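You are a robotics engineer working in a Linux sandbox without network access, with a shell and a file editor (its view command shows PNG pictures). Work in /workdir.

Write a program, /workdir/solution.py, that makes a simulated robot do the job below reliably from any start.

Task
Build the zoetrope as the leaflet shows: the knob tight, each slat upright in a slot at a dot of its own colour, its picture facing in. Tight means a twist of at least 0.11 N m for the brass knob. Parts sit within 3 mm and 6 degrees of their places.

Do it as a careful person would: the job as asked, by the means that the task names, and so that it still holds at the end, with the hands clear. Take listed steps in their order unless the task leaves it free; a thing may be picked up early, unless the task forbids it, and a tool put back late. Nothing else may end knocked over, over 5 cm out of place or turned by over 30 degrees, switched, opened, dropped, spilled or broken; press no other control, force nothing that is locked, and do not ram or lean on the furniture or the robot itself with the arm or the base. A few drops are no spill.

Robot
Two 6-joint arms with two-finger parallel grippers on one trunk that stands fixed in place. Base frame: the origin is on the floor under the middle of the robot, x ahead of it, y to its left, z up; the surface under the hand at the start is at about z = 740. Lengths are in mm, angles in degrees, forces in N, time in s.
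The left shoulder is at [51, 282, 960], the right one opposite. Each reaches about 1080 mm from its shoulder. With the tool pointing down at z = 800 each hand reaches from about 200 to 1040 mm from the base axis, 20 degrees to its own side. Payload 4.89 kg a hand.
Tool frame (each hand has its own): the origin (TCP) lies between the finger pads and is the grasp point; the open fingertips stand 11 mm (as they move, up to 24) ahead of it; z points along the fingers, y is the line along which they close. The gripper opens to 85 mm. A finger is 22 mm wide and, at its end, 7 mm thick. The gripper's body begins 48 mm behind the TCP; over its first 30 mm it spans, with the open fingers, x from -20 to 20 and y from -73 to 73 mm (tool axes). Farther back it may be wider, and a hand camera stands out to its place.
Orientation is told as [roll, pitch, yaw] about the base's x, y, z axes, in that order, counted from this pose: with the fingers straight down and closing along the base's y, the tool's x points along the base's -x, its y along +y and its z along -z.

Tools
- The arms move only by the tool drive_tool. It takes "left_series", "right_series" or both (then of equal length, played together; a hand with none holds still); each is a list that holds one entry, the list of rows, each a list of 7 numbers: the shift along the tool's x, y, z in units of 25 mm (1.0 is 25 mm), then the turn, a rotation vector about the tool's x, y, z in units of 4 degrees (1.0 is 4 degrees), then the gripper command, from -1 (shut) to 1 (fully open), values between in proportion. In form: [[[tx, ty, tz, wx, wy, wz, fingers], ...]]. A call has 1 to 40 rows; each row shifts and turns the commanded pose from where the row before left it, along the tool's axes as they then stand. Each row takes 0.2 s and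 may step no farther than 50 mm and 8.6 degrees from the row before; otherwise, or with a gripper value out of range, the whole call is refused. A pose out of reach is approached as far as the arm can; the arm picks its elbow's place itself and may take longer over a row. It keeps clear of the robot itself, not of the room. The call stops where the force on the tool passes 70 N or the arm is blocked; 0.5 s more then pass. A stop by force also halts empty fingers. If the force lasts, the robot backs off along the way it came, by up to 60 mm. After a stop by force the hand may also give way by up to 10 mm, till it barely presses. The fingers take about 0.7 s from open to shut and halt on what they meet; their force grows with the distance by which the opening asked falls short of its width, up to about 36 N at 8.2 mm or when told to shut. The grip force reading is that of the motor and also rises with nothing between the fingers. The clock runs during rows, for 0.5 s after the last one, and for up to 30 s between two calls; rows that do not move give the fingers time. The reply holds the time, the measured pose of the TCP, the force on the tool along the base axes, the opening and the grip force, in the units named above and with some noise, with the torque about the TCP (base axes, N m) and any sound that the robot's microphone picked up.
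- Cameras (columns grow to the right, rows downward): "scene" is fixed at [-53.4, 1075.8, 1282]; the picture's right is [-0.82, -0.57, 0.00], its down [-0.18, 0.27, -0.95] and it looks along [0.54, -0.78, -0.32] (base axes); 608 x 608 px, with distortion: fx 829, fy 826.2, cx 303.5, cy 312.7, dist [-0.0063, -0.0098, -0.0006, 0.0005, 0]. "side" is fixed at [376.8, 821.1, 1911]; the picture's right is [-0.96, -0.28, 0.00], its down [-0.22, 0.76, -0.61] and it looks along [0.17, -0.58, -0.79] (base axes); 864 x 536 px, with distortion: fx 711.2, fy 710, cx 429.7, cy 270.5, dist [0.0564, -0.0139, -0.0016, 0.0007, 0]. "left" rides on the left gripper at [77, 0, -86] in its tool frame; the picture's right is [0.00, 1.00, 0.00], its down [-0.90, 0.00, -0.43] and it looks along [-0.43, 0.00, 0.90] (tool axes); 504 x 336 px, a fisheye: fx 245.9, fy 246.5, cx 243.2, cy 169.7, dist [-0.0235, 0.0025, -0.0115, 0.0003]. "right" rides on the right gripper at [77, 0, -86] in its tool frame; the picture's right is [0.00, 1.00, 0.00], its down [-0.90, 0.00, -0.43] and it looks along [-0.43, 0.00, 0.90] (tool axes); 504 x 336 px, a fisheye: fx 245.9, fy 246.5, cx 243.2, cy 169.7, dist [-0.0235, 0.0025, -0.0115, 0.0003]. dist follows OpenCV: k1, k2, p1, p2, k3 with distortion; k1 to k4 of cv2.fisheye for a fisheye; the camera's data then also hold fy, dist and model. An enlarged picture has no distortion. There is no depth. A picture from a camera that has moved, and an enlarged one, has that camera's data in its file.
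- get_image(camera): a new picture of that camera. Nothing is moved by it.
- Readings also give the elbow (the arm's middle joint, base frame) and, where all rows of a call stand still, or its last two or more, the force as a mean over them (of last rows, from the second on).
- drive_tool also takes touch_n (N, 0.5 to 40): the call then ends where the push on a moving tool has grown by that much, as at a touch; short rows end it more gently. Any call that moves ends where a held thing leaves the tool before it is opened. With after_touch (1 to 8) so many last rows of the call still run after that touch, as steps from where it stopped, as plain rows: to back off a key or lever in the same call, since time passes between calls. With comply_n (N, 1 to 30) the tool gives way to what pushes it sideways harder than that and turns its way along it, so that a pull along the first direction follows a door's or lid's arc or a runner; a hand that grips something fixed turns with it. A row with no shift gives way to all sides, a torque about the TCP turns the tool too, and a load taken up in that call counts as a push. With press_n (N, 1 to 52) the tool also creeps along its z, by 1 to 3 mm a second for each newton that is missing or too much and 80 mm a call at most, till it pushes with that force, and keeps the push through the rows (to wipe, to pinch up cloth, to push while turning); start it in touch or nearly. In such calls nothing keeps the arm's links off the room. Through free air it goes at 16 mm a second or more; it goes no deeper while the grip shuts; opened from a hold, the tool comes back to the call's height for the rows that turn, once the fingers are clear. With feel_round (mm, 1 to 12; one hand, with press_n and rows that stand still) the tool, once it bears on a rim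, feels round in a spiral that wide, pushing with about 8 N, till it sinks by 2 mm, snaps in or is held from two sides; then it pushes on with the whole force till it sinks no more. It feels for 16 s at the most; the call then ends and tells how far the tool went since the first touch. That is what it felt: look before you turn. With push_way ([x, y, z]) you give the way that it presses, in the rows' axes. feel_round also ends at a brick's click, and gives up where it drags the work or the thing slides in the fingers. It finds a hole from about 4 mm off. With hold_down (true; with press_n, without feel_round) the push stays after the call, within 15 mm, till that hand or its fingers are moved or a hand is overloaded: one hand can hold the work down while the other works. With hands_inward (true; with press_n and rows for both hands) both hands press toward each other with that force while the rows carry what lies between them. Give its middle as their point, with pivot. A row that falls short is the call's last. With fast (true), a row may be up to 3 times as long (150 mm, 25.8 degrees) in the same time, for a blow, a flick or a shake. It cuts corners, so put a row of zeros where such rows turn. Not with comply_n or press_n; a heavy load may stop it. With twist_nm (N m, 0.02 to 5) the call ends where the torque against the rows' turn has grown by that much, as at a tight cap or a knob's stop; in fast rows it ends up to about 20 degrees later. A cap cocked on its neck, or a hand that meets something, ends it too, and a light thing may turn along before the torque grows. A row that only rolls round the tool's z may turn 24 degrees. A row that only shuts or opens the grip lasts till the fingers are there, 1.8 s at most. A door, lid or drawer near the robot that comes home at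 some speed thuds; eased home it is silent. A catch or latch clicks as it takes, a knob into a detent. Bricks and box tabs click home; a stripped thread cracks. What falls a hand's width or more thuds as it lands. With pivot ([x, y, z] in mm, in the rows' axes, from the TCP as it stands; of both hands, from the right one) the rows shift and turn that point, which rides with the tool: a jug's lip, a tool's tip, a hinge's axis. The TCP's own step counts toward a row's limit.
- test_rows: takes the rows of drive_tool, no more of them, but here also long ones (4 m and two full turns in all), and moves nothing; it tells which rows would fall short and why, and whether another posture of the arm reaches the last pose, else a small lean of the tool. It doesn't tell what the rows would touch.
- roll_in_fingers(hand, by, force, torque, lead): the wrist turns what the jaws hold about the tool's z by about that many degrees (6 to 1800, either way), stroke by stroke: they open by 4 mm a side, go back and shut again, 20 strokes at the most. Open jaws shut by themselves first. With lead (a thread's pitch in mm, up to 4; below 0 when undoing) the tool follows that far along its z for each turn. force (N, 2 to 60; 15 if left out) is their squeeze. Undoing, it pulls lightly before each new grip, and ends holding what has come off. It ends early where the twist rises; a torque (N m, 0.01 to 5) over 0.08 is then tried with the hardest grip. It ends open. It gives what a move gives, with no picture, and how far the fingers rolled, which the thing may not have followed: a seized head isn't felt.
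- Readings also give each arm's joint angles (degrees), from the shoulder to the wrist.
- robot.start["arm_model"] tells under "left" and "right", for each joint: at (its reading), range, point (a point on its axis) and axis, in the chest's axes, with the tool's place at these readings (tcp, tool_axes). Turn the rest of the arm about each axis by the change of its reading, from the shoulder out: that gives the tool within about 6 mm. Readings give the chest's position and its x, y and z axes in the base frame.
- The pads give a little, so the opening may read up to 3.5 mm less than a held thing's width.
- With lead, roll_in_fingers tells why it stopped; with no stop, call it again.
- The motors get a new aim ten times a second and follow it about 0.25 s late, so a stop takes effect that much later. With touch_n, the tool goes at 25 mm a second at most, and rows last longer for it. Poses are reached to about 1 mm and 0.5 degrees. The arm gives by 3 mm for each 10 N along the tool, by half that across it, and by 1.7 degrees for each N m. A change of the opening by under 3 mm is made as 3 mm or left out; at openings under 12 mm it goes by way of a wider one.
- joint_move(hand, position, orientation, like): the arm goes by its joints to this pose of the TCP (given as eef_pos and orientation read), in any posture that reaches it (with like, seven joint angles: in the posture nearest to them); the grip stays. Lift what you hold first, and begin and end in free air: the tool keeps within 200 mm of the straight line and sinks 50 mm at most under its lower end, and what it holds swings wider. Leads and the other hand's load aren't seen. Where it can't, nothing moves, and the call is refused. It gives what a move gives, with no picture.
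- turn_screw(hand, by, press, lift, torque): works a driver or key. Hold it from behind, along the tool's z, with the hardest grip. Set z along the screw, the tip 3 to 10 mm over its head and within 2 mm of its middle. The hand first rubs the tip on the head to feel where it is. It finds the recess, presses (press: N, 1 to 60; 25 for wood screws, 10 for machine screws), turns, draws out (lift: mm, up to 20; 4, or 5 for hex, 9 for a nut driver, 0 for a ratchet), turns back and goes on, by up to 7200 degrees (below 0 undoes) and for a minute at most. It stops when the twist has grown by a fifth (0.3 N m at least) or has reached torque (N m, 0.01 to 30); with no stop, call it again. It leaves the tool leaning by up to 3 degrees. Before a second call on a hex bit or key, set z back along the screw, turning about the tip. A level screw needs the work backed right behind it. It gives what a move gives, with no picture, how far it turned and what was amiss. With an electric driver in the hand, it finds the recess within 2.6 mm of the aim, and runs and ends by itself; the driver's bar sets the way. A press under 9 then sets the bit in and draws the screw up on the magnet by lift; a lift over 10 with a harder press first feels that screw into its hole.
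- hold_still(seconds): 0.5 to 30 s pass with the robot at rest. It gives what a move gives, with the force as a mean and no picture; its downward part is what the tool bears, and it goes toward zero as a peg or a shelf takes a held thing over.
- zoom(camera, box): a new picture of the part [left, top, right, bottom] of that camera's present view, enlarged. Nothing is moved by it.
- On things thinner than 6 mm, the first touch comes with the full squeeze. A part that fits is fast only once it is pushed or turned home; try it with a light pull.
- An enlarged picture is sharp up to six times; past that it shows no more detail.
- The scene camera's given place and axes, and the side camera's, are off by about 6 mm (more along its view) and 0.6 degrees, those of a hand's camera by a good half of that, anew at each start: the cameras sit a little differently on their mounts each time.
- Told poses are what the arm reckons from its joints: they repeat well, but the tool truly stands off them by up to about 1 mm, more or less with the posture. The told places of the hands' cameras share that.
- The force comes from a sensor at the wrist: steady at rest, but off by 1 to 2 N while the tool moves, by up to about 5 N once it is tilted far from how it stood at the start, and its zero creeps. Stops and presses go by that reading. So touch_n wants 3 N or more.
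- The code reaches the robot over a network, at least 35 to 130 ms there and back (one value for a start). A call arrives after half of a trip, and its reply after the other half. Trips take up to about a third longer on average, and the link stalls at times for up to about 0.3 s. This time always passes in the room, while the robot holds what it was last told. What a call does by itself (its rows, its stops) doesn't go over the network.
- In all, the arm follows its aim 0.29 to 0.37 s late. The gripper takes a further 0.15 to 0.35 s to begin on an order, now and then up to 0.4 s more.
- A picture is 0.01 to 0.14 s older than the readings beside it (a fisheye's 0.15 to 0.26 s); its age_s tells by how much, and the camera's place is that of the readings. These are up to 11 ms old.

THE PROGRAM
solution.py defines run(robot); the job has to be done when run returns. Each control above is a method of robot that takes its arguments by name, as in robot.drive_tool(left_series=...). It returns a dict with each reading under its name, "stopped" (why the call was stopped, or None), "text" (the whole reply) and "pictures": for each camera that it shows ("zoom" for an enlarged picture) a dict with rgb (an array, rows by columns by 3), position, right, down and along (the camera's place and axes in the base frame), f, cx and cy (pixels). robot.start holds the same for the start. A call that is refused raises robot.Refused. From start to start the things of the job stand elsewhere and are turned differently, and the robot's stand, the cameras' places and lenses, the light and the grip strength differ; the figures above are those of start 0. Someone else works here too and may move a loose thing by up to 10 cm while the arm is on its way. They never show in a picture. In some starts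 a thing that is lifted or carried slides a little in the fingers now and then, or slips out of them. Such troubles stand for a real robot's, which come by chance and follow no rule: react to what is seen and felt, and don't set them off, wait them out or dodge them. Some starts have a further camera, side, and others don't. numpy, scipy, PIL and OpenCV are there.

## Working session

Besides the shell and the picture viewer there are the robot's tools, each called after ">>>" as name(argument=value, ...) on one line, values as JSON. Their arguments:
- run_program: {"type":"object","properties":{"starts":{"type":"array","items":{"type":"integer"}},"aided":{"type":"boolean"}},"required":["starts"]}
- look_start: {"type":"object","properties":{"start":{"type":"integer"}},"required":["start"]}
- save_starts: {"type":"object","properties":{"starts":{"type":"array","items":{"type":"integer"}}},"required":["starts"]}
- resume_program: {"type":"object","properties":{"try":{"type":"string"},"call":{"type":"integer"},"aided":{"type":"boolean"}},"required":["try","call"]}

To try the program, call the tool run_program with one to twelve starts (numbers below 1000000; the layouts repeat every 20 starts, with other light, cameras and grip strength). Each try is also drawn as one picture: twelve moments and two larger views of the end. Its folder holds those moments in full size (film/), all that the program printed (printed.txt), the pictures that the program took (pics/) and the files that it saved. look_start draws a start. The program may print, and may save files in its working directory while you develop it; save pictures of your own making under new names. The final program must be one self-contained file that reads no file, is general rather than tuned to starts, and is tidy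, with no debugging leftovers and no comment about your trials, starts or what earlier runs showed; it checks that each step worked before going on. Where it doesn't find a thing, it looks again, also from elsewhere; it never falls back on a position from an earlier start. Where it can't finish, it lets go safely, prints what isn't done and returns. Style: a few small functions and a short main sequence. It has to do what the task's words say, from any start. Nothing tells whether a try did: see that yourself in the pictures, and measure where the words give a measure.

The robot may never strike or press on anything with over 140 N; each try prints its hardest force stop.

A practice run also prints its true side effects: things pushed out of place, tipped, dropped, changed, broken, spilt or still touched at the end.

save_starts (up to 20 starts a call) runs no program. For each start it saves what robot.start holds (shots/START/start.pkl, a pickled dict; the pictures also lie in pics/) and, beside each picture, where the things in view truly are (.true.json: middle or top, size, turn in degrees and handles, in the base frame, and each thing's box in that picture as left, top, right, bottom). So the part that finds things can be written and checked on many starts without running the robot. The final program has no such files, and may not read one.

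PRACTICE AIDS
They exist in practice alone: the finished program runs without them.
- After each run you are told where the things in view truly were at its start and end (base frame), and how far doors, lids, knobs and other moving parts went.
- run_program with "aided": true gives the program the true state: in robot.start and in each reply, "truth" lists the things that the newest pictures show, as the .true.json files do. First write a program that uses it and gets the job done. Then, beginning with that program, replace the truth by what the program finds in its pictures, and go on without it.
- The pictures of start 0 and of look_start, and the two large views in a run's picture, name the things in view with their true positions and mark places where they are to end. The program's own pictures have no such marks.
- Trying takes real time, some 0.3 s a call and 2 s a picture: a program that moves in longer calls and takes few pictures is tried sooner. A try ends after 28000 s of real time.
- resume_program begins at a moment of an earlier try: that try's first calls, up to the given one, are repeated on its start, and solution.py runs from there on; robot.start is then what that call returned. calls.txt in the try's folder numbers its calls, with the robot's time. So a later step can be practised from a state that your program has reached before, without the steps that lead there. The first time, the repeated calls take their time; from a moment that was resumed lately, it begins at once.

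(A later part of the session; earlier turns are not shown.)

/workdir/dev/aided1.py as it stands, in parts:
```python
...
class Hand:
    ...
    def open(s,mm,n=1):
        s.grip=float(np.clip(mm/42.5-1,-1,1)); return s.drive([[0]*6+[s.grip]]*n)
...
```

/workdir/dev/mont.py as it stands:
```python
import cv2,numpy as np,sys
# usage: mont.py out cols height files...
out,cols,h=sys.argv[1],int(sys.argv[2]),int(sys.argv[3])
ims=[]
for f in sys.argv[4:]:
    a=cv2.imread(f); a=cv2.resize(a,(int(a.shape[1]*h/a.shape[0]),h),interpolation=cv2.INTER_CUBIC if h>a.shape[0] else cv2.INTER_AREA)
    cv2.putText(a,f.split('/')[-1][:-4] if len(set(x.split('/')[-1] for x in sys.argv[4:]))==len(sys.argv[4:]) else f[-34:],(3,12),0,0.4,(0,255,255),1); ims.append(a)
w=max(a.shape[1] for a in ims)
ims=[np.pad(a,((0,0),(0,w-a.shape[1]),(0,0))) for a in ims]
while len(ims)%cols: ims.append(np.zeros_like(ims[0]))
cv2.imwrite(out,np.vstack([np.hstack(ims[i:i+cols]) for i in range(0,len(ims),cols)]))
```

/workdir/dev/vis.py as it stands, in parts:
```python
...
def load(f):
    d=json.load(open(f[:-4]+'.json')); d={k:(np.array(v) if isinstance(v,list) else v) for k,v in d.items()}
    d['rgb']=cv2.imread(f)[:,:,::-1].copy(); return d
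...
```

>>> run_program(starts=[36], aided=true)

```text
start 36: the program ran to its end; ended at 43 s after 27 calls; force stops 0; side effects: none; picture: runs/010_start36/film.png
truly, at the start (base frame, mm): brass collar middle [507.0, 157.0, 750.0], turned 86.0 degrees; ball bearing middle [625.0, 100.0, 760.0], turned -90.0 degrees; ball bearing middle [625.0, 162.0, 760.0], turned -90.0 degrees; thick nylon washer middle [625.0, 222.0, 760.0], turned -90.0 degrees; black drum disc middle [777.0, -411.0, 772.0], turned 157.0 degrees; red slat middle [855.0, 111.0, 788.0], turned -90.0 degrees; orange slat middle [625.0, -262.0, 788.0], turned -90.0 degrees; yellow slat middle [765.0, 177.0, 788.0], turned -90.0 degrees; green slat middle [625.0, -460.0, 788.0], turned -90.0 degrees; blue slat middle [855.0, 243.0, 788.0], turned -90.0 degrees; purple slat middle [765.0, 45.0, 788.0], turned -90.0 degrees; red slat middle [625.0, -328.0, 788.0], turned -90.0 degrees; orange slat middle [765.0, 243.0, 788.0], turned -90.0 degrees; yellow slat middle [855.0, 177.0, 788.0], turned -90.0 degrees; green slat middle [765.0, 111.0, 788.0], turned -90.0 degrees; blue slat middle [855.0, 45.0, 788.0], turned -90.0 degrees
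truly, at the end (base frame, mm): brass collar middle [507.0, 157.0, 750.0], turned 86.0 degrees; ball bearing middle [625.0, 100.0, 760.0], turned -90.0 degrees; ball bearing middle [625.0, 162.0, 760.0], turned -90.0 degrees; thick nylon washer middle [625.0, 222.0, 760.0], turned -90.0 degrees; black drum disc middle [777.0, -411.0, 772.0], turned 157.0 degrees; red slat middle [855.0, 111.0, 788.0], turned -90.0 degrees; orange slat middle [625.0, -262.0, 788.0], turned -90.0 degrees; yellow slat middle [765.0, 177.0, 788.0], turned -90.0 degrees; green slat middle [625.0, -460.0, 788.0], turned -90.0 degrees; blue slat middle [855.0, 243.0, 788.0], turned -90.0 degrees; purple slat middle [765.0, 45.0, 788.0], turned -90.0 degrees; red slat middle [625.0, -328.0, 788.0], turned -90.0 degrees; orange slat middle [765.0, 243.0, 788.0], turned -90.0 degrees; yellow slat middle [855.0, 177.0, 788.0], turned -90.0 degrees; green slat middle [765.0, 111.0, 788.0], turned -90.0 degrees; blue slat middle [855.0, 45.0, 788.0], turned -90.0 degrees
```

```bash
cd /workdir; d=$(ls -d runs/*start36 | tail -1); echo $d; python3 dev/mont.py pics/m.png 6 330 $(ls $d/pics/*zoom.png); cat $(ls $d/pics/*zoom.json | head -1)
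```

```text
runs/010_start36
{"position": [344.2, 420.4, 1165.3], "right": [0.0009, 1.0, 0.0003], "down": [0.9024, -0.0008, 0.4309], "along": [0.4309, -0.0001, -0.9024], "f": 410.5, "cx": 252.4, "cy": 364.3, "age_s": 0.191}
```

View /workdir/pics/m.png

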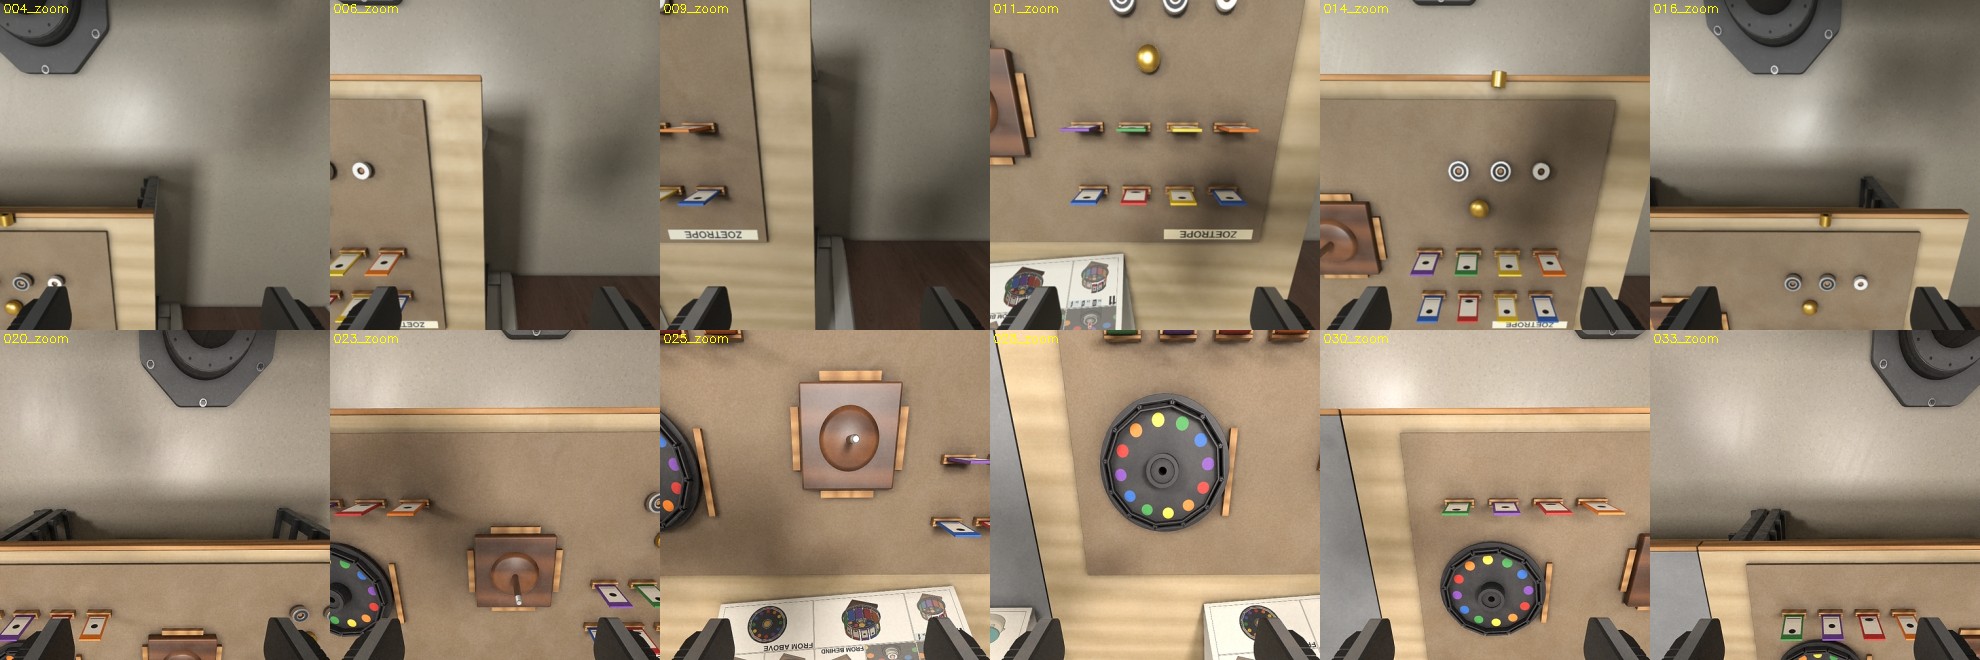

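```bash
cd /workdir && ls dev dev/src runs && cat dev/src/10_core.py
```

```text
dev:
aided1.py
base.py
build.py
dbg.py
lib.py
mont.py
src
t_survey.py
vis.py

dev/src:
10_core.py

runs:
002_start0
003_start0
004_start0
005_start4
006_start4
007_start0
008_start0
008_start14
008_start4
009_start21
009_start25
009_start29
009_start30
009_start36
009_start37
010_start36
"""Builds the zoetrope in the leaflet's order: collar, bearing, disc, bearing, washer, knob, twelve slats.

Everything is found with the two hand cameras, which are first calibrated on a ball bearing.
Lengths are in mm, angles in degrees, forces in N; places are in the base frame unless said otherwise.
"""
import itertools
from dataclasses import dataclass

import cv2
import numpy as np
from scipy.ndimage import map_coordinates
from scipy.optimize import least_squares
from scipy.spatial.transform import Rotation

X, Y, Z = np.eye(3)
POINTING_DOWN = np.diag([-1.0, 1.0, -1.0])
MAT_GUESS = 749.0
TRAVEL_Z = 975.0
WRIST_RANGE = 165.0


class Trouble(Exception):
    """A step did not work."""


# ---------------------------------------------------------------- geometry

def turn(vector):
    """Rotation matrix of a rotation vector in degrees."""
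    return Rotation.from_rotvec(np.asarray(vector, float), degrees=True).as_matrix()


def turn_of(matrix):
    return Rotation.from_matrix(matrix).as_rotvec(degrees=True)


def tool(yaw=0.0, pitch=0.0, roll=0.0):
    """Tool axes for an orientation as the robot tells it."""
    return turn(yaw * Z) @ turn(pitch * Y) @ turn(roll * X) @ POINTING_DOWN


def wrap(angle, period=360.0):
    return (angle + period / 2) % period - period / 2


def bearing_of(vector):
    """Direction of a vector seen from above."""
    return np.degrees(np.arctan2(vector[1], vector[0]))


def yaw_of(axes):
    """Yaw of tool axes once their lean is taken out."""
    return bearing_of(-(swing(axes[:, 2], -Z) @ axes)[:, 0])


def swing(a, b):
    """The smallest rotation that takes direction a to direction b."""
    axis = np.cross(a, b)
    return turn(unit(axis) * np.degrees(np.arctan2(np.linalg.norm(axis), a @ b)))


def unit(vectors):
    return vectors / (np.linalg.norm(vectors, axis=-1, keepdims=True) + 1e-12)


def spokes(angles):
    """Level unit vectors at these angles."""
    angles = np.radians(angles)
    return np.stack([np.cos(angles), np.sin(angles), 0 * angles], -1)


def at_height(point, z):
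    return np.array([point[0], point[1], z])


def apart(a, b):
    """Level distance between two places."""
    return float(np.hypot(a[0] - b[0], a[1] - b[1]))


@dataclass
class Pose:
    place: np.ndarray
    axes: np.ndarray

    def __call__(self, points):
        """Points of this frame, in its parent frame."""
        return np.asarray(points, float) @ self.axes.T + self.place

    def __matmul__(self, other):
        return Pose(self(other.place), self.axes @ other.axes)

    def inverse(self):
        return Pose(-self.place @ self.axes, self.axes.T)

    def nudged(self, change):
        """Shifted by change[:3] and turned by change[3:], along and about its own axes."""
        return self @ Pose(np.asarray(change[:3], float), turn(change[3:]))

    @property
    def tilt(self):
        return float(np.degrees(np.arccos(np.clip(self.axes[2, 2], -1, 1))))


def upright(place, yaw=0.0):
    return Pose(np.asarray(place, float), turn(yaw * Z))


# ---------------------------------------------------------------- pictures

class Picture:
    """An enlarged (distortion-free) picture of a hand's camera."""

    def __init__(self, shot, hand):
        self.rgb = shot["rgb"]
        self.focal = shot["f"]
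        self.middle = np.array([shot["cx"], shot["cy"]])
        self.told = Pose(np.array(shot["position"]), np.stack([shot["right"], shot["down"], shot["along"]], 1))
        self.hand = hand
        self.tool = hand.pose
        self.gap = hand.gap
        self.correct(hand.camera_error)

    def correct(self, camera_error):
        self.camera = self.told.nudged(camera_error)

    def pixels(self, points):
        local = (np.asarray(points, float) - self.camera.place) @ self.camera.axes
        return local[..., :2] / np.maximum(local[..., 2:], 1.0) * self.focal + self.middle

    def on_level(self, pixels, z):
        """Where the rays through these pixels reach the height z."""
        flat = (np.asarray(pixels, float) - self.middle) / self.focal
        rays = np.concatenate([flat, np.ones_like(flat[..., :1])], -1) @ self.camera.axes.T
        return self.camera.place + rays * (z - self.camera.place[2]) / np.minimum(rays[..., 2:], -1e-3)

    def scale(self, point):
        """Pixels per mm at this place."""
        return self.focal / max((point - self.camera.place) @ self.camera.axes[:, 2], 1.0)

    def holds(self, points):
        pixels = self.pixels(points)
        return np.all((pixels > 2) & (pixels < np.array(self.rgb.shape[1::-1]) - 3), axis=-1)


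# ---------------------------------------------------------------- hands

class Hand:
    """One arm: keeps track of its commanded pose (aim), moves it, and takes pictures."""

    def __init__(self, robot, side):
        self.robot, self.side = robot, side
        self.fingers = 1.0
        self.camera_error = np.zeros(6)
        self.read(robot.start)
        self.aim = self.pose
        self.lens = robot.start["pictures"][side]
        self.camera_mount = self.pose.inverse() @ Picture(self.lens, self).told
        model = robot.start["arm_model"][side]
        self.shoulder = np.array(model["point"][0]) + robot.start["chest position"]
        self.wrist_offset = (np.array(model["tcp"]) - model["point"][0]) @ model["axis"][1]

    def read(self, reply):
        roll, pitch, yaw = reply[self.side + "_orientation"]
        self.pose = Pose(np.array(reply[self.side + "_eef_pos"], float), tool(yaw, pitch, roll))
        self.gap = reply[self.side + "_finger_gap"]
        self.force = np.array(reply[self.side + "_force"])
        self.torque = np.array(reply[self.side + "_wrist_torque"])
        self.stopped = reply["stopped"]
        self.text = reply["text"]
        note_reply(self, reply)  #dbg

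    def heading(self, place):
        """The yaw at which the wrist is in the middle of its range."""
        out = (place - self.shoulder)[:2]
        return bearing_of(out) - np.degrees(np.arcsin(np.clip(self.wrist_offset / np.linalg.norm(out), -1, 1)))

    def wrist(self, pose):
        return wrap(yaw_of(pose.axes) - self.heading(pose.place))

    def rows(self, poses, step=45.0):
        """Rows from the aim through these poses; turns go the way that the wrist allows."""
        rows, here = [], self.aim
        for goal in poses:
            start = here
            spin = self.heading(goal.place) + self.wrist(goal) - self.heading(start.place) - self.wrist(start)
            lean = turn_of((turn(spin * Z) @ start.axes).T @ goal.axes)
            count = int(np.ceil(max(np.linalg.norm(goal.place - start.place) / step,
                                    (abs(spin) + np.linalg.norm(lean)) / 8.4, 1)))
            for share in np.arange(1, count + 1) / count:
                pose = Pose(start.place + share * (goal.place - start.place),
                            turn(share * spin * Z) @ start.axes @ turn(share * lean))
                change = here.inverse() @ pose
                rows.append([*(change.place / 25).tolist(), *(turn_of(change.axes) / 4).tolist(), self.fingers])
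                here = pose
        return rows

    def rest(self, count):
        return [[0.0] * 6 + [self.fingers]] * count

    def drive(self, rows, **options):
        for first in range(0, len(rows), 40):
            note_call(self, rows[first:first + 40], options)  #dbg
            self.read(self.robot.drive_tool(**{self.side + "_series": [rows[first:first + 40]]}, **options))
            if self.stopped:
                break

    def move(self, *poses, step=45.0):
        """Through free air."""
        self.drive(self.rows(poses, step) + self.rest(2))
        self.aim = poses[-1]
        miss = self.pose.inverse() @ self.aim
        if np.linalg.norm(miss.place) > 2.0 or np.linalg.norm(turn_of(miss.axes)) > 0.7 or self.stopped:
            self.aim = self.pose
        if np.linalg.norm(miss.place) > 20.0 or np.linalg.norm(turn_of(miss.axes)) > 6.0 or self.stopped:
            raise Trouble(f"the {self.side} hand did not get to {np.round(poses[-1].place)}")

    def travel(self, goal):
        """Up, across above everything on the mat, and down."""
        height = max(TRAVEL_Z, min(self.aim.place[2], goal.place[2]))
        rise = Pose(at_height(self.aim.place, max(height, self.aim.place[2])), self.aim.axes)
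        self.move(rise, Pose(at_height(goal.place, max(height, goal.place[2])), goal.axes), goal)

    def park(self):
        self.travel(Pose(np.array([400.0, self.shoulder[1] * 1.25, 1080.0]), tool()))

    def grip(self, opening):
        self.fingers = float(np.clip(opening / 42.5 - 1, -1, 1))
        self.drive(self.rest(1))

    def zoom(self, box):
        width, height = self.lens["rgb"].shape[1::-1]
        left, top, right, bottom = np.clip(box, 0, [width, height] * 2).astype(int).tolist()
        if right - left < 20 or bottom - top < 20:
            raise Trouble("the camera does not face what it should look at")
        reply = self.robot.zoom(camera=self.side, box=[left, top, right, bottom])
        note_truth(reply)  #dbg
        return keep(Picture(reply["pictures"]["zoom"], self))  #dbg
        return Picture(reply["pictures"]["zoom"], self)

    def look(self, place, radius):
        """An enlarged picture of a ball of this radius round the place."""
        local = (self.pose @ self.camera_mount).nudged(self.camera_error).inverse()(place)
        off_axis = np.arctan2(np.hypot(*local[:2]), local[2])
        pixel = unit(local[:2]) * off_axis * self.lens["f"] + [self.lens["cx"], self.lens["cy"]]
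        half = max(np.arctan(radius / np.linalg.norm(local)) * self.lens["f"], 36)
        return self.zoom([*(pixel - half), *(pixel + half)])
```

```bash
cd /workdir && cat dev/build.py dev/dbg.py dev/t_survey.py dev/mont.py; nproc; free -g; python -c "import cv2, scipy, numpy; print(cv2.__version__, scipy.__version__, numpy.__version__)"
```

```text
import sys,glob
final='--final' in sys.argv
extra=[a for a in sys.argv[1:] if not a.startswith('--')]
src=''
for f in sorted(glob.glob('/workdir/dev/src/*.py')): src+=open(f).read().rstrip('\n')+'\n\n\n'
src=src.rstrip('\n')+'\n'
if final: src=''.join(l for l in src.splitlines(True) if not l.rstrip().endswith('#dbg'))
else:
    open('/workdir/dev/lib.py','w').write(src+'\ndef dbg(*a): pass\n')
    src+='\n'+open('/workdir/dev/dbg.py').read()
    for f in extra: src+='\n'+open(f).read()
open('/workdir/solution.py','w').write(src)
import pickle as _pickle, sys as _sys, json as _json
_LOG=open('debug.txt','w'); _PICS=[]; _TRUTH=[None]; _TIME=[0]
def dbg(*a):
    _LOG.write('%.1f '%_TIME[0]+' '.join(str(np.round(x,2)) if isinstance(x,(np.ndarray,float)) else str(x) for x in a)+'\n'); _LOG.flush()
_CALL=['']
def note_call(h,rows,o): _CALL[0]='%d rows %s'%(len(rows),o or '')
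def note_reply(h,r):
    _TIME[0]=r['time']
    if r.get('truth'): _TRUTH[0]=r['truth']
    if not r.get('pictures'):
        dbg('   .',h.side[0],_CALL[0],r[h.side+'_eef_pos'],r[h.side+'_orientation'],'gap',h.gap,'F',r[h.side+'_force'],'T',r[h.side+'_wrist_torque'],(h.stopped or '')[:110], '|'.join(l for l in r['text'].split('\n') if not l.startswith(('left','right','chest','time','stopped')))[:300])
    _CALL[0]=''
def keep(p):
    f=_sys._getframe(2); names=[]
    while f and len(names)<5: names.append(f.f_code.co_name); f=f.f_back
    p.n=len(_PICS)
    _PICS.append(dict(tag='<'.join(names),side=p.hand.side,jpg=cv2.imencode('.png',p.rgb)[1],f=p.focal,middle=p.middle,told=(p.told.place,p.told.axes),tool=(p.tool.place,p.tool.axes),gap=p.gap,err=np.array(p.hand.camera_error),truth=_TRUTH[0],time=_TIME[0]))
    dbg('   pic',p.n,_PICS[-1]['tag']); return p
def dump(**k): _pickle.dump(dict(pics=_PICS,**k),open('log.pkl','wb'))
def note_truth(r):
    if r.get('truth'): _TRUTH[0]=r['truth']
def run(robot):
    H={s:Hand(robot,s) for s in('left','right')}
    H['right'].park()
    for side,ys in(('left',(420,140)),('right',(-140,-420))):
        h=H[side]
        for j,y in enumerate(ys):
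            for x in (420,620,820)[::(-1)**j]:
                h.travel(Pose(np.array([x,y,1080.]),tool())); h.zoom([125,25,361,215])
        h.park()
    dump(truth=robot.start.get('truth'))
import cv2,numpy as np,sys
# usage: mont.py out cols height files...
out,cols,h=sys.argv[1],int(sys.argv[2]),int(sys.argv[3])
ims=[]
for f in sys.argv[4:]:
    a=cv2.imread(f); a=cv2.resize(a,(int(a.shape[1]*h/a.shape[0]),h),interpolation=cv2.INTER_CUBIC if h>a.shape[0] else cv2.INTER_AREA)
    cv2.putText(a,f.split('/')[-1][:-4] if len(set(x.split('/')[-1] for x in sys.argv[4:]))==len(sys.argv[4:]) else f[-34:],(3,12),0,0.4,(0,255,255),1); ims.append(a)
w=max(a.shape[1] for a in ims)
ims=[np.pad(a,((0,0),(0,w-a.shape[1]),(0,0))) for a in ims]
while len(ims)%cols: ims.append(np.zeros_like(ims[0]))
cv2.imwrite(out,np.vstack([np.hstack(ims[i:i+cols]) for i in range(0,len(ims),cols)]))
2
               total        used        free      shared  buff/cache   available
Mem:               3           0           3           0           0           3
Swap:              0           0           0
4.12.0 1.16.1 2.3.5
```

View /workdir/start0/pics/000_scene.png

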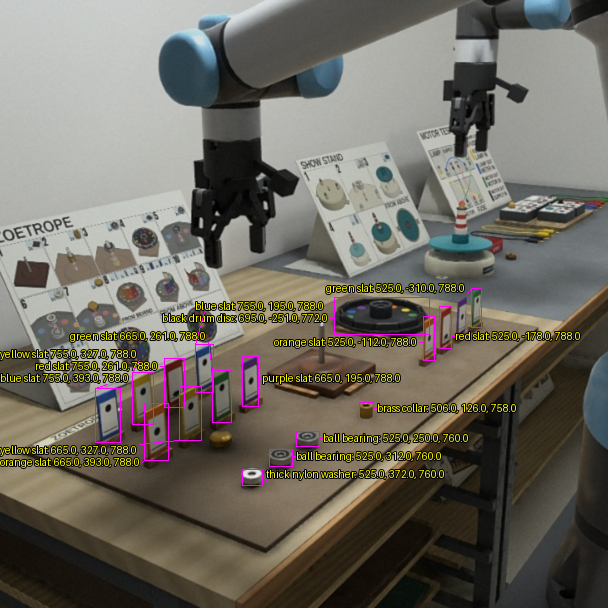

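```bash
cd /workdir && ls runs/010_start36/pics && python dev/mont.py /tmp/m.png 4 380 runs/010_start36/pics/*zoom*.png && cat dev/vis.py && cat dev/aided1.py | head -150
```

```text
000_left.json
000_left.png
000_right.json
000_right.png
000_scene.json
000_scene.png
000_side.json
000_side.png
004_zoom.json
004_zoom.png
006_zoom.json
006_zoom.png
009_zoom.json
009_zoom.png
011_zoom.json
011_zoom.png
014_zoom.json
014_zoom.png
016_zoom.json
016_zoom.png
020_zoom.json
020_zoom.png
023_zoom.json
023_zoom.png
025_zoom.json
025_zoom.png
028_zoom.json
028_zoom.png
030_zoom.json
030_zoom.png
033_zoom.json
033_zoom.png
import numpy as np, cv2, json, glob
from scipy.spatial.transform import Rotation as Rot
from scipy.optimize import least_squares
from scipy.ndimage import map_coordinates
from base import project
def load(f):
    d=json.load(open(f[:-4]+'.json')); d={k:(np.array(v) if isinstance(v,list) else v) for k,v in d.items()}
    d['rgb']=cv2.imread(f)[:,:,::-1].copy(); return d
def rays(pic,uv):
    uv=np.atleast_2d(uv); a=(uv[:,0]-pic['cx'])/pic['f']; b=(uv[:,1]-pic['cy'])/pic.get('fy',pic['f'])
    d=a[:,None]*pic['right']+b[:,None]*pic['down']+pic['along']; return d/np.linalg.norm(d,axis=1)[:,None]
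def onplane(pic,uv,z):
    d=rays(pic,uv); return pic['position']+d*((z-pic['position'][2])/d[:,2])[:,None]
def ortho(pic,c,half,res):
    g=np.arange(-half,half+1e-6,res); X,Y=np.meshgrid(g+c[0],g+c[1],indexing='ij')
    uv=project(pic,np.stack([X.ravel(),Y.ravel(),np.full(X.size,c[2])],1)).astype(np.float32).reshape(len(g),len(g),2)
    return cv2.remap(pic['rgb'],uv[...,0],uv[...,1],cv2.INTER_LINEAR),g
def corrected(pic,x):
    A=np.stack([pic['right'],pic['down'],pic['along']],1); B=A@Rot.from_rotvec(np.radians(x[3:6])).as_matrix()
    return dict(pic,position=pic['position']+A@x[:3],right=B[:,0],down=B[:,1],along=B[:,2])
import numpy as np, cv2, pickle
from scipy.spatial.transform import Rotation as Rot
R0=np.diag([-1.,1,-1])
def rot(roll=0,pitch=0,yaw=0): return Rot.from_euler('xyz',[roll,pitch,yaw],degrees=True).as_matrix()@R0
def project(pic,P):
    d=np.atleast_2d(P).astype(float)-pic['position']
    x,y,z=d@pic['right'],d@pic['down'],d@pic['along']
    f=pic['f']; fy=pic.get('fy',f); k=pic.get('dist')
    if pic.get('model')=='fisheye':
        r=np.hypot(x,y)+1e-9; t=np.arctan2(r,z); td=t*(1+k[0]*t**2+k[1]*t**4+k[2]*t**6+k[3]*t**8); a,b=x/r*td,y/r*td
    else:
        a,b=x/z,y/z
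        if k is not None:
            r2=a*a+b*b; g=1+k[0]*r2+k[1]*r2**2+k[4]*r2**3
            a,b=a*g+2*k[2]*a*b+k[3]*(r2+2*a*a),b*g+k[2]*(r2+2*b*b)+2*k[3]*a*b
    return np.stack([f*a+pic['cx'],fy*b+pic['cy']],1)
LOG=[]
class Hand:
    def __init__(s,robot,name):
        s.r=robot; s.n=name; s.grip=1.0; s.take(robot.start); s.sync()
        c=robot.start['pictures'][name]; s.lens={k:c[k] for k in('f','fy','cx','cy','dist','model')}
        s.mp=s.R.T@(c['position']-s.p); s.mR=s.R.T@np.stack([c['right'],c['down'],c['along']],1)
    def sync(s): s.ap,s.aR=s.p.copy(),s.R.copy()
    def take(s,rep):
        s.rep=rep; s.p=np.array(rep[s.n+'_eef_pos'],float); s.R=rot(*rep[s.n+'_orientation']); s.gap=rep[s.n+'_finger_gap']; s.F=np.array(rep[s.n+'_force']); s.T=np.array(rep[s.n+'_wrist_torque']); return rep
    def rows(s,p,R,step=40,turn=8):
        p0,Ra=s.ap,s.aR
        d=np.array(p,float)-p0; w=Rot.from_matrix(Ra.T@R).as_rotvec()
        n=int(max(1,np.ceil(np.linalg.norm(d)/step),np.ceil(np.degrees(np.linalg.norm(w))/turn)))
        out=[]
        for i in range(n):
            Ri=Ra@Rot.from_rotvec(w*i/n).as_matrix()
            out.append([*(Ri.T@d/n/25),*(np.degrees(w)/n/4),s.grip])
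        s.ap,s.aR=np.array(p,float),R
        return [[float(v) for v in r] for r in out]
    def drive(s,rows,**k):
        for i in range(0,len(rows),40):
            rep=s.take(s.r.drive_tool(**{s.n+'_series':[rows[i:i+40]]},**k))
            if rep['stopped'] or 'press_n' in k or 'comply_n' in k: s.sync(); break
        if np.linalg.norm(s.p-s.ap)>4 or Rot.from_matrix(s.R.T@s.aR).magnitude()>0.03:
            s.say('OFF'); s.sync()
        return rep
    def go(s,p,R=None,step=40,turn=8,still=0,**k):
        return s.drive(s.rows(p,s.aR if R is None else R,step,turn)+[[0]*6+[s.grip]]*still,**k)
    def open(s,mm,n=1):
        s.grip=float(np.clip(mm/42.5-1,-1,1)); return s.drive([[0]*6+[s.grip]]*n)
    def say(s,tag=''):
        print(tag,'t',s.rep['time'],s.p,s.rep[s.n+'_orientation'],'e',np.round(s.p-s.ap,1),'gap',s.gap,'F',s.F,'T',s.T,'gf',s.rep[s.n+'_grasp_force'],'stop',s.rep['stopped'])
    def cam(s):
        A=s.R@s.mR
        return dict(s.lens,position=s.p+s.R@s.mp,right=A[:,0],down=A[:,1],along=A[:,2])
    def keep(s,pic,tag):
        LOG.append(dict(tag=tag,hand=s.n,p=s.p,R=s.R,gap=s.gap,pic=pic)); return pic
    def zoom(s,P,half,tag=''):
        c=s.cam(); u,v=project(c,P)[0]; h=max(30,half*c['f']/np.linalg.norm(np.array(P)-c['position']))
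        box=[int(max(0,u-h)),int(max(0,v-h)),int(min(504,u+h)),int(min(336,v+h))]
        return s.keep(s.r.zoom(camera=s.n,box=box)['pictures']['zoom'],tag)
    def image(s,tag=''): return s.keep(s.r.get_image(camera=s.n)['pictures'][s.n],tag)
    def view(s,P,R,offset):
        "pose so that P lies at tool-frame offset"
        return s.go(np.array(P)-R@np.array(offset,float),R,still=3)
def dump(): pickle.dump(LOG,open('log.pkl','wb'))
def tip(g): return np.interp(g,[0,20,30,42,55,85],[24,24,23.4,22,20,11])
def truth(robot,name=None):
    T=robot.get_image(camera='side')['truth']
    return [t for t in T if name is None or name in t['name']]
def show(robot,name,near):
    T=truth(robot,name)
    if T:
        t=min(T,key=lambda t:np.linalg.norm(np.array(t['centre'])-near)); print('   truth',t['name'],t['centre'],t['yaw'],t['tilt'],t['foot_top_z']); return t
def fine(H,p,R=None):
    H.go(p,R,still=1)
    for i in range(2):
        e=np.array(p)-H.p
        if np.hypot(*e[:2])<0.35: break
        a=H.ap+e; H.drive(H.rows(a+[0,0,4],H.aR)+H.rows(a,H.aR)+[[0]*6+[H.grip]]); H.ap=np.array(p,float)
def down(H,dz,**k):
    return H.go(H.ap-[0,0,dz],step=3,**k)
def pick(H,top,width,depth,R,opening):
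    z=top[2]-depth+tip(width)
    H.go([*H.ap[:2],930]); H.go([top[0],top[1],930],R); H.open(opening); fine(H,[top[0],top[1],z+depth+4]); H.go([top[0],top[1],z],step=5,touch_n=6); H.open(0); H.say('grip')
    H.go(H.ap+[0,0,16],step=4); H.go([*H.ap[:2],930]); H.say('lift')
    return z
def thread(H,S,below,opening):
    "below: TCP height over the part's underside"
    H.go([S[0],S[1],max(930,S[2]+below+15)],rot(),still=1); H.say('over'); fine(H,[S[0],S[1],S[2]+below+4])
    for i in range(3):
        H.go(H.ap-[0,0,95],step=4,touch_n=8,comply_n=2); H.say('in'); print('  underside',H.p[2]-below)
        break
    H.go(H.ap,still=4,press_n=15); H.say('press'); print('  underside',H.p[2]-below)
    H.open(opening); H.go([*H.ap[:2],930])
def run(robot):
    L=Hand(robot,'left'); R=Hand(robot,'right')
    T=robot.start['truth']
    bs=sorted([np.array(t['centre']) for t in T if t['name']=='ball bearing'],key=lambda c:c[1]); b=bs[0]+[0,0,5]
    S=b+[115,-210,87.5]
    R.go([500,-500,1080],rot())
    c=np.array([t['centre'] for t in T if 'collar' in t['name']][0])
    z=pick(L,c+[0,0,9],20,8,rot(),34); thread(L,S,z-749,34); show(robot,'collar',S)
    z=pick(L,b,30,6,rot(),44); thread(L,S,z-756,44); show(robot,'bearing',S)
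    L.go([500,350,1000])
    D=np.array([t['centre'] for t in T if 'disc' in t['name']][0])
    z=pick(R,D+[0,0,15],43,18,rot(),60); thread(R,S,z-757,60); R.go([500,-500,1080]); show(robot,'disc',S)
    z=pick(L,b+[0,62,0],30,4.5,rot(),44); thread(L,S,z-756,44); show(robot,'bearing',S)
    z=pick(L,b+[0,122,0],24,6,rot(),38); thread(L,S,z-756,38); show(robot,'washer',S)
    K=b+[95,30,0]
    for e,o in [((0,0,0),(77,0,110)),((0,0,0),(0,0,110)),((0,-45,0),(0,0,170))]:
        L.view(K,rot(*e),o); L.zoom(K,55,'knob')
    dump()
```

View /tmp/m.png

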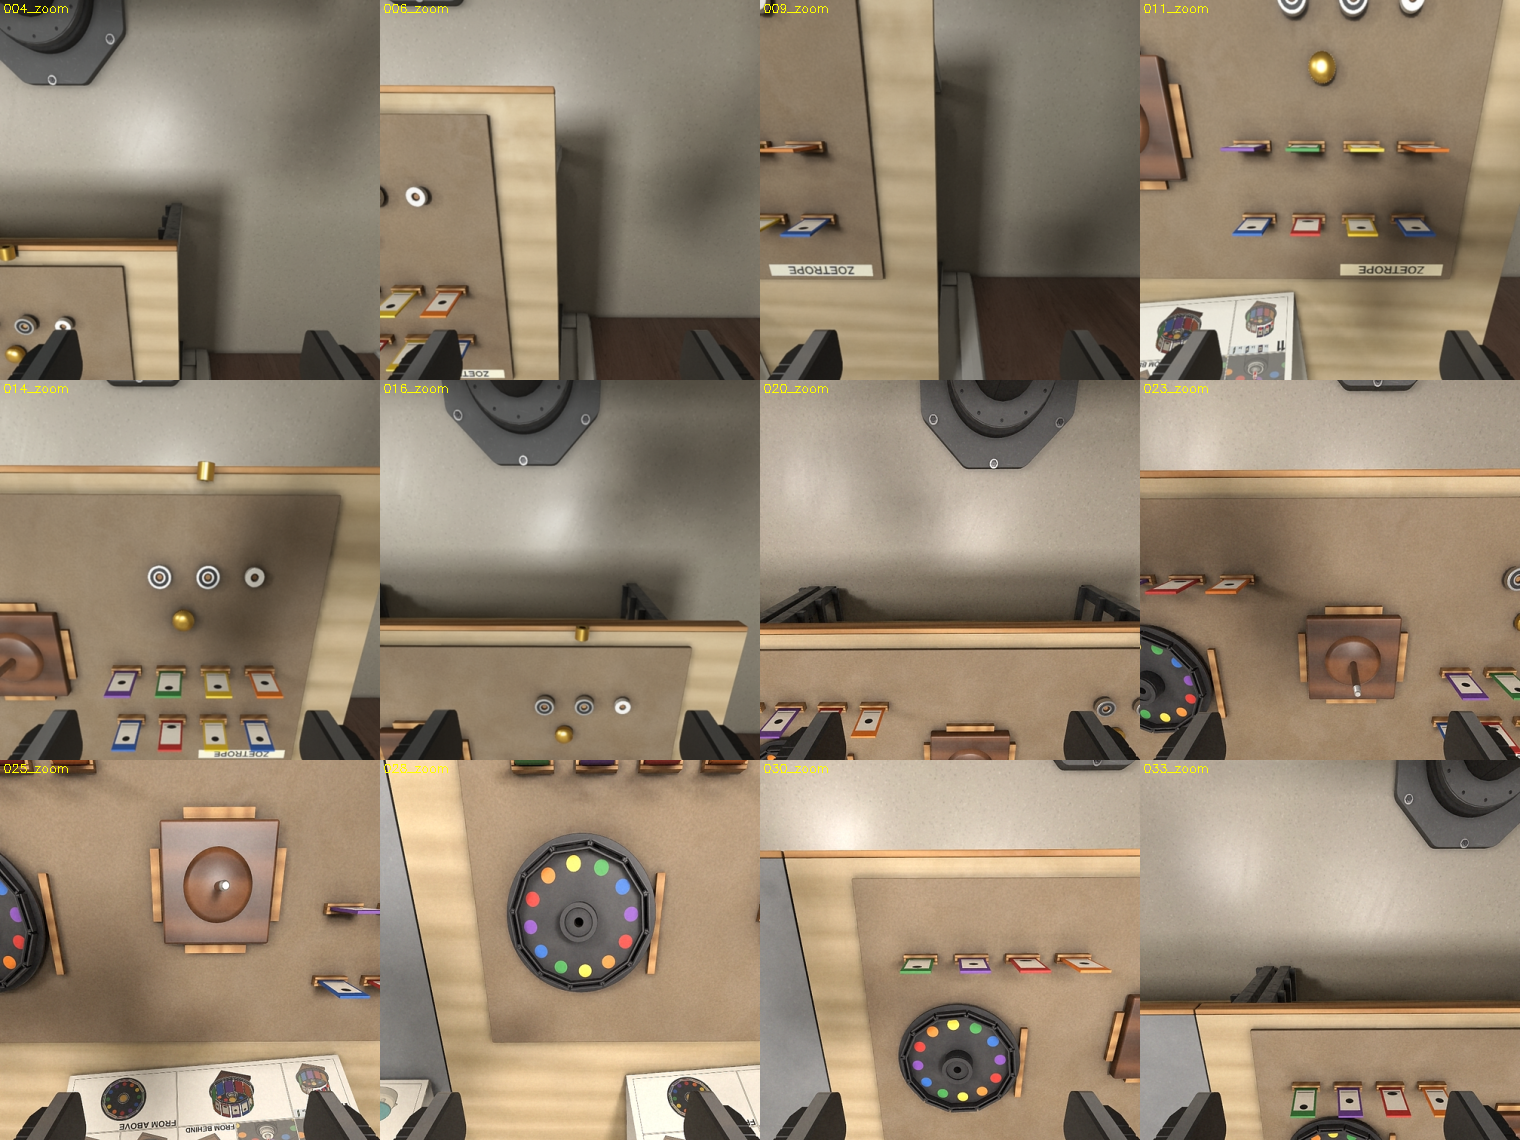

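```bash
cd /workdir && ls shots/0 shots/0/pics 2>/dev/null | head -30; python - <<'E'
import json,glob
f=sorted(glob.glob('shots/0/**/*side*.true.json',recursive=True))[0]
d=json.load(open(f)); 
for t in d[:16]: print(t)
E
cat runs/010_start36/printed.txt | head; ls runs/008_start4; tail -30 runs/008_start4/printed.txt | cut -c1-220
```

```text
shots/0:
pics
start.pkl

shots/0/pics:
000_left.json
000_left.png
000_left.true.json
000_right.json
000_right.png
000_right.true.json
000_scene.json
000_scene.png
000_scene.true.json
000_side.json
000_side.png
000_side.true.json
calls.txt
film
film.png
pics
printed.txt
solution.py
  touch 775.0
775.0:7 775.0:13 774.9:19 772.5:20 771.3:21 None 19.2
OFF t 33.4 [ 590.7 -110.4  805.3] [-0.1, -0.2, 0.1] e [-0.4  0.3 -6.3] gap 19.2 F [-2.6  2.6 10.9] T [-0.12 -0.08 -0.01] gf 34.8 stop None
OFF t 36.7 [ 590.6 -110.4  924.7] [-0.1, -0.2, 0.0] e [ 0.  -0.1 -5.3] gap 33.9 F [-0.3  0.3 -0.4] T [-0.04 -0.03 -0.03] gf 0.0 stop None
   truth brass collar [590.0, -110.0, 784.0] 109.0 0 [775.0, 793.0]
  touch 838.8
838.8:7 838.7:13 836.7:14 836.0:19 832.9:18 830.7:19 827.2:19 824.6:19 821.1:19 818.3:19 815.5:19 812.0:19 809.5:19 798.0:3 797.6:8 796.0:12 795.5:16 791.0:14 790.9:20 790.9:25 790.6:32 790.6:38 790.6:44 None 25.9
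OFF t 90.4 [ 590.7 -110.4  815. ] [-0.2, -0.4, 0.1] e [  0.1   0.  -13.3] gap 25.9 F [-2.1  4.3 17.7] T [-0.02 -0.08  0.03] gf 28.7 stop None
OFF t 94.0 [ 590.6 -110.3  922.1] [-0.4, 0.1, 0.1] e [ 0.   0.1 -7.9] gap 44.0 F [-0.4  0.4 -0.6] T [-0.03 -0.06 -0.03] gf 0.1 stop None
   truth ball bearing [590.0, -110.0, 841.0] -91.0 5 [835.0, 847.0]
  touch 840.8
840.8:4 840.8:10 840.7:16 840.3:22 838.6:23 835.8:24 834.8:27 832.5:30 830.9:31 829.2:35 822.4:28 819.3:28 816.4:28 812.6:26 810.3:27 806.9:27 804.3:27 801.2:27 798.2:27 795.5:27 792.1:27 None 44.0
OFF t 148.8 [ 592.  -109.7  825.8] [0.1, -0.5, 0.0] e [ 0.   0.  -8.2] gap 44.0 F [1.  0.4 9.2] T [-0.02 -0.13  0.01] gf 34.4 stop None
OFF t 152.4 [ 590.4 -110.   924.8] [0.0, 0.0, 0.0] e [-1.6 -0.3 -5.2] gap 60.5 F [ 0.3  0.5 -0.3] T [-0.08  0.04 -0.01] gf 0.0 stop None
   truth black drum disc [591.0, -109.0, 814.0] 60.0 1 [797.0, 831.0]
  touch 839.4
839.4:7 839.0:12 837.5:14 837.0:19 834.3:19 831.4:19 828.4:19 825.5:19 824.7:24 824.6:29 824.6:35 824.5:41 824.3:47 None 29.6
OFF t 196.0 [ 591.2 -110.6  852.2] [-0.1, 0.0, 0.1] e [  0.    0.  -14.1] gap 29.6 F [-0.2  1.4 19.3] T [ 0.06  0.19 -0.04] gf 35.1 stop None
OFF t 199.0 [ 589.6 -110.2  920.7] [-0.1, 0.1, 0.1] e [-1.6  0.4 -9.3] gap 44.5 F [ 0.3  0.5 -0.8] T [-0.03  0.05 -0.03] gf 0.1 stop None
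   truth ball bearing [591.0, -110.0, 842.0] -90.0 1 [837.0, 846.0]
  touch 845.8
845.7:7 845.7:13 845.7:19 844.7:23 842.4:24 840.8:28 839.7:29 837.4:31 833.9:30 831.1:30 830.5:35 830.4:41 830.2:47 None 24.0
OFF t 238.5 [ 590.4 -110.9  857.1] [-0.2, -0.3, 0.1] e [  0.1   0.  -14. ] gap 24.0 F [-0.9  1.  19.3] T [0.07 0.   0.01] gf 34.2 stop None
OFF t 241.4 [ 590.4 -110.8  919.7] [0.1, 0.2, 0.1] e [  0.1   0.1 -10.3] gap 38.1 F [-0.1  0.1 -0.6] T [ 0.02  0.01 -0.01] gf 0.0 stop None
   truth thick nylon washer [591.0, -110.0, 838.0] -90.0 1 [834.0, 843.0]Traceback (most recent call last):
  File "<stdin>", line 4, in <module>
KeyError: slice(None, 16, None)
```

```bash
cd /workdir && ls runs/007_start0/pics | tail -12; python dev/mont.py /tmp/m.png 3 420 $(ls runs/007_start0/pics/*zoom*.png | tail -3)
```

```text
069_side.json
069_side.png
093_side.json
093_side.png
116_side.json
116_side.png
118_zoom.json
118_zoom.png
121_zoom.json
121_zoom.png
123_zoom.json
123_zoom.png
```

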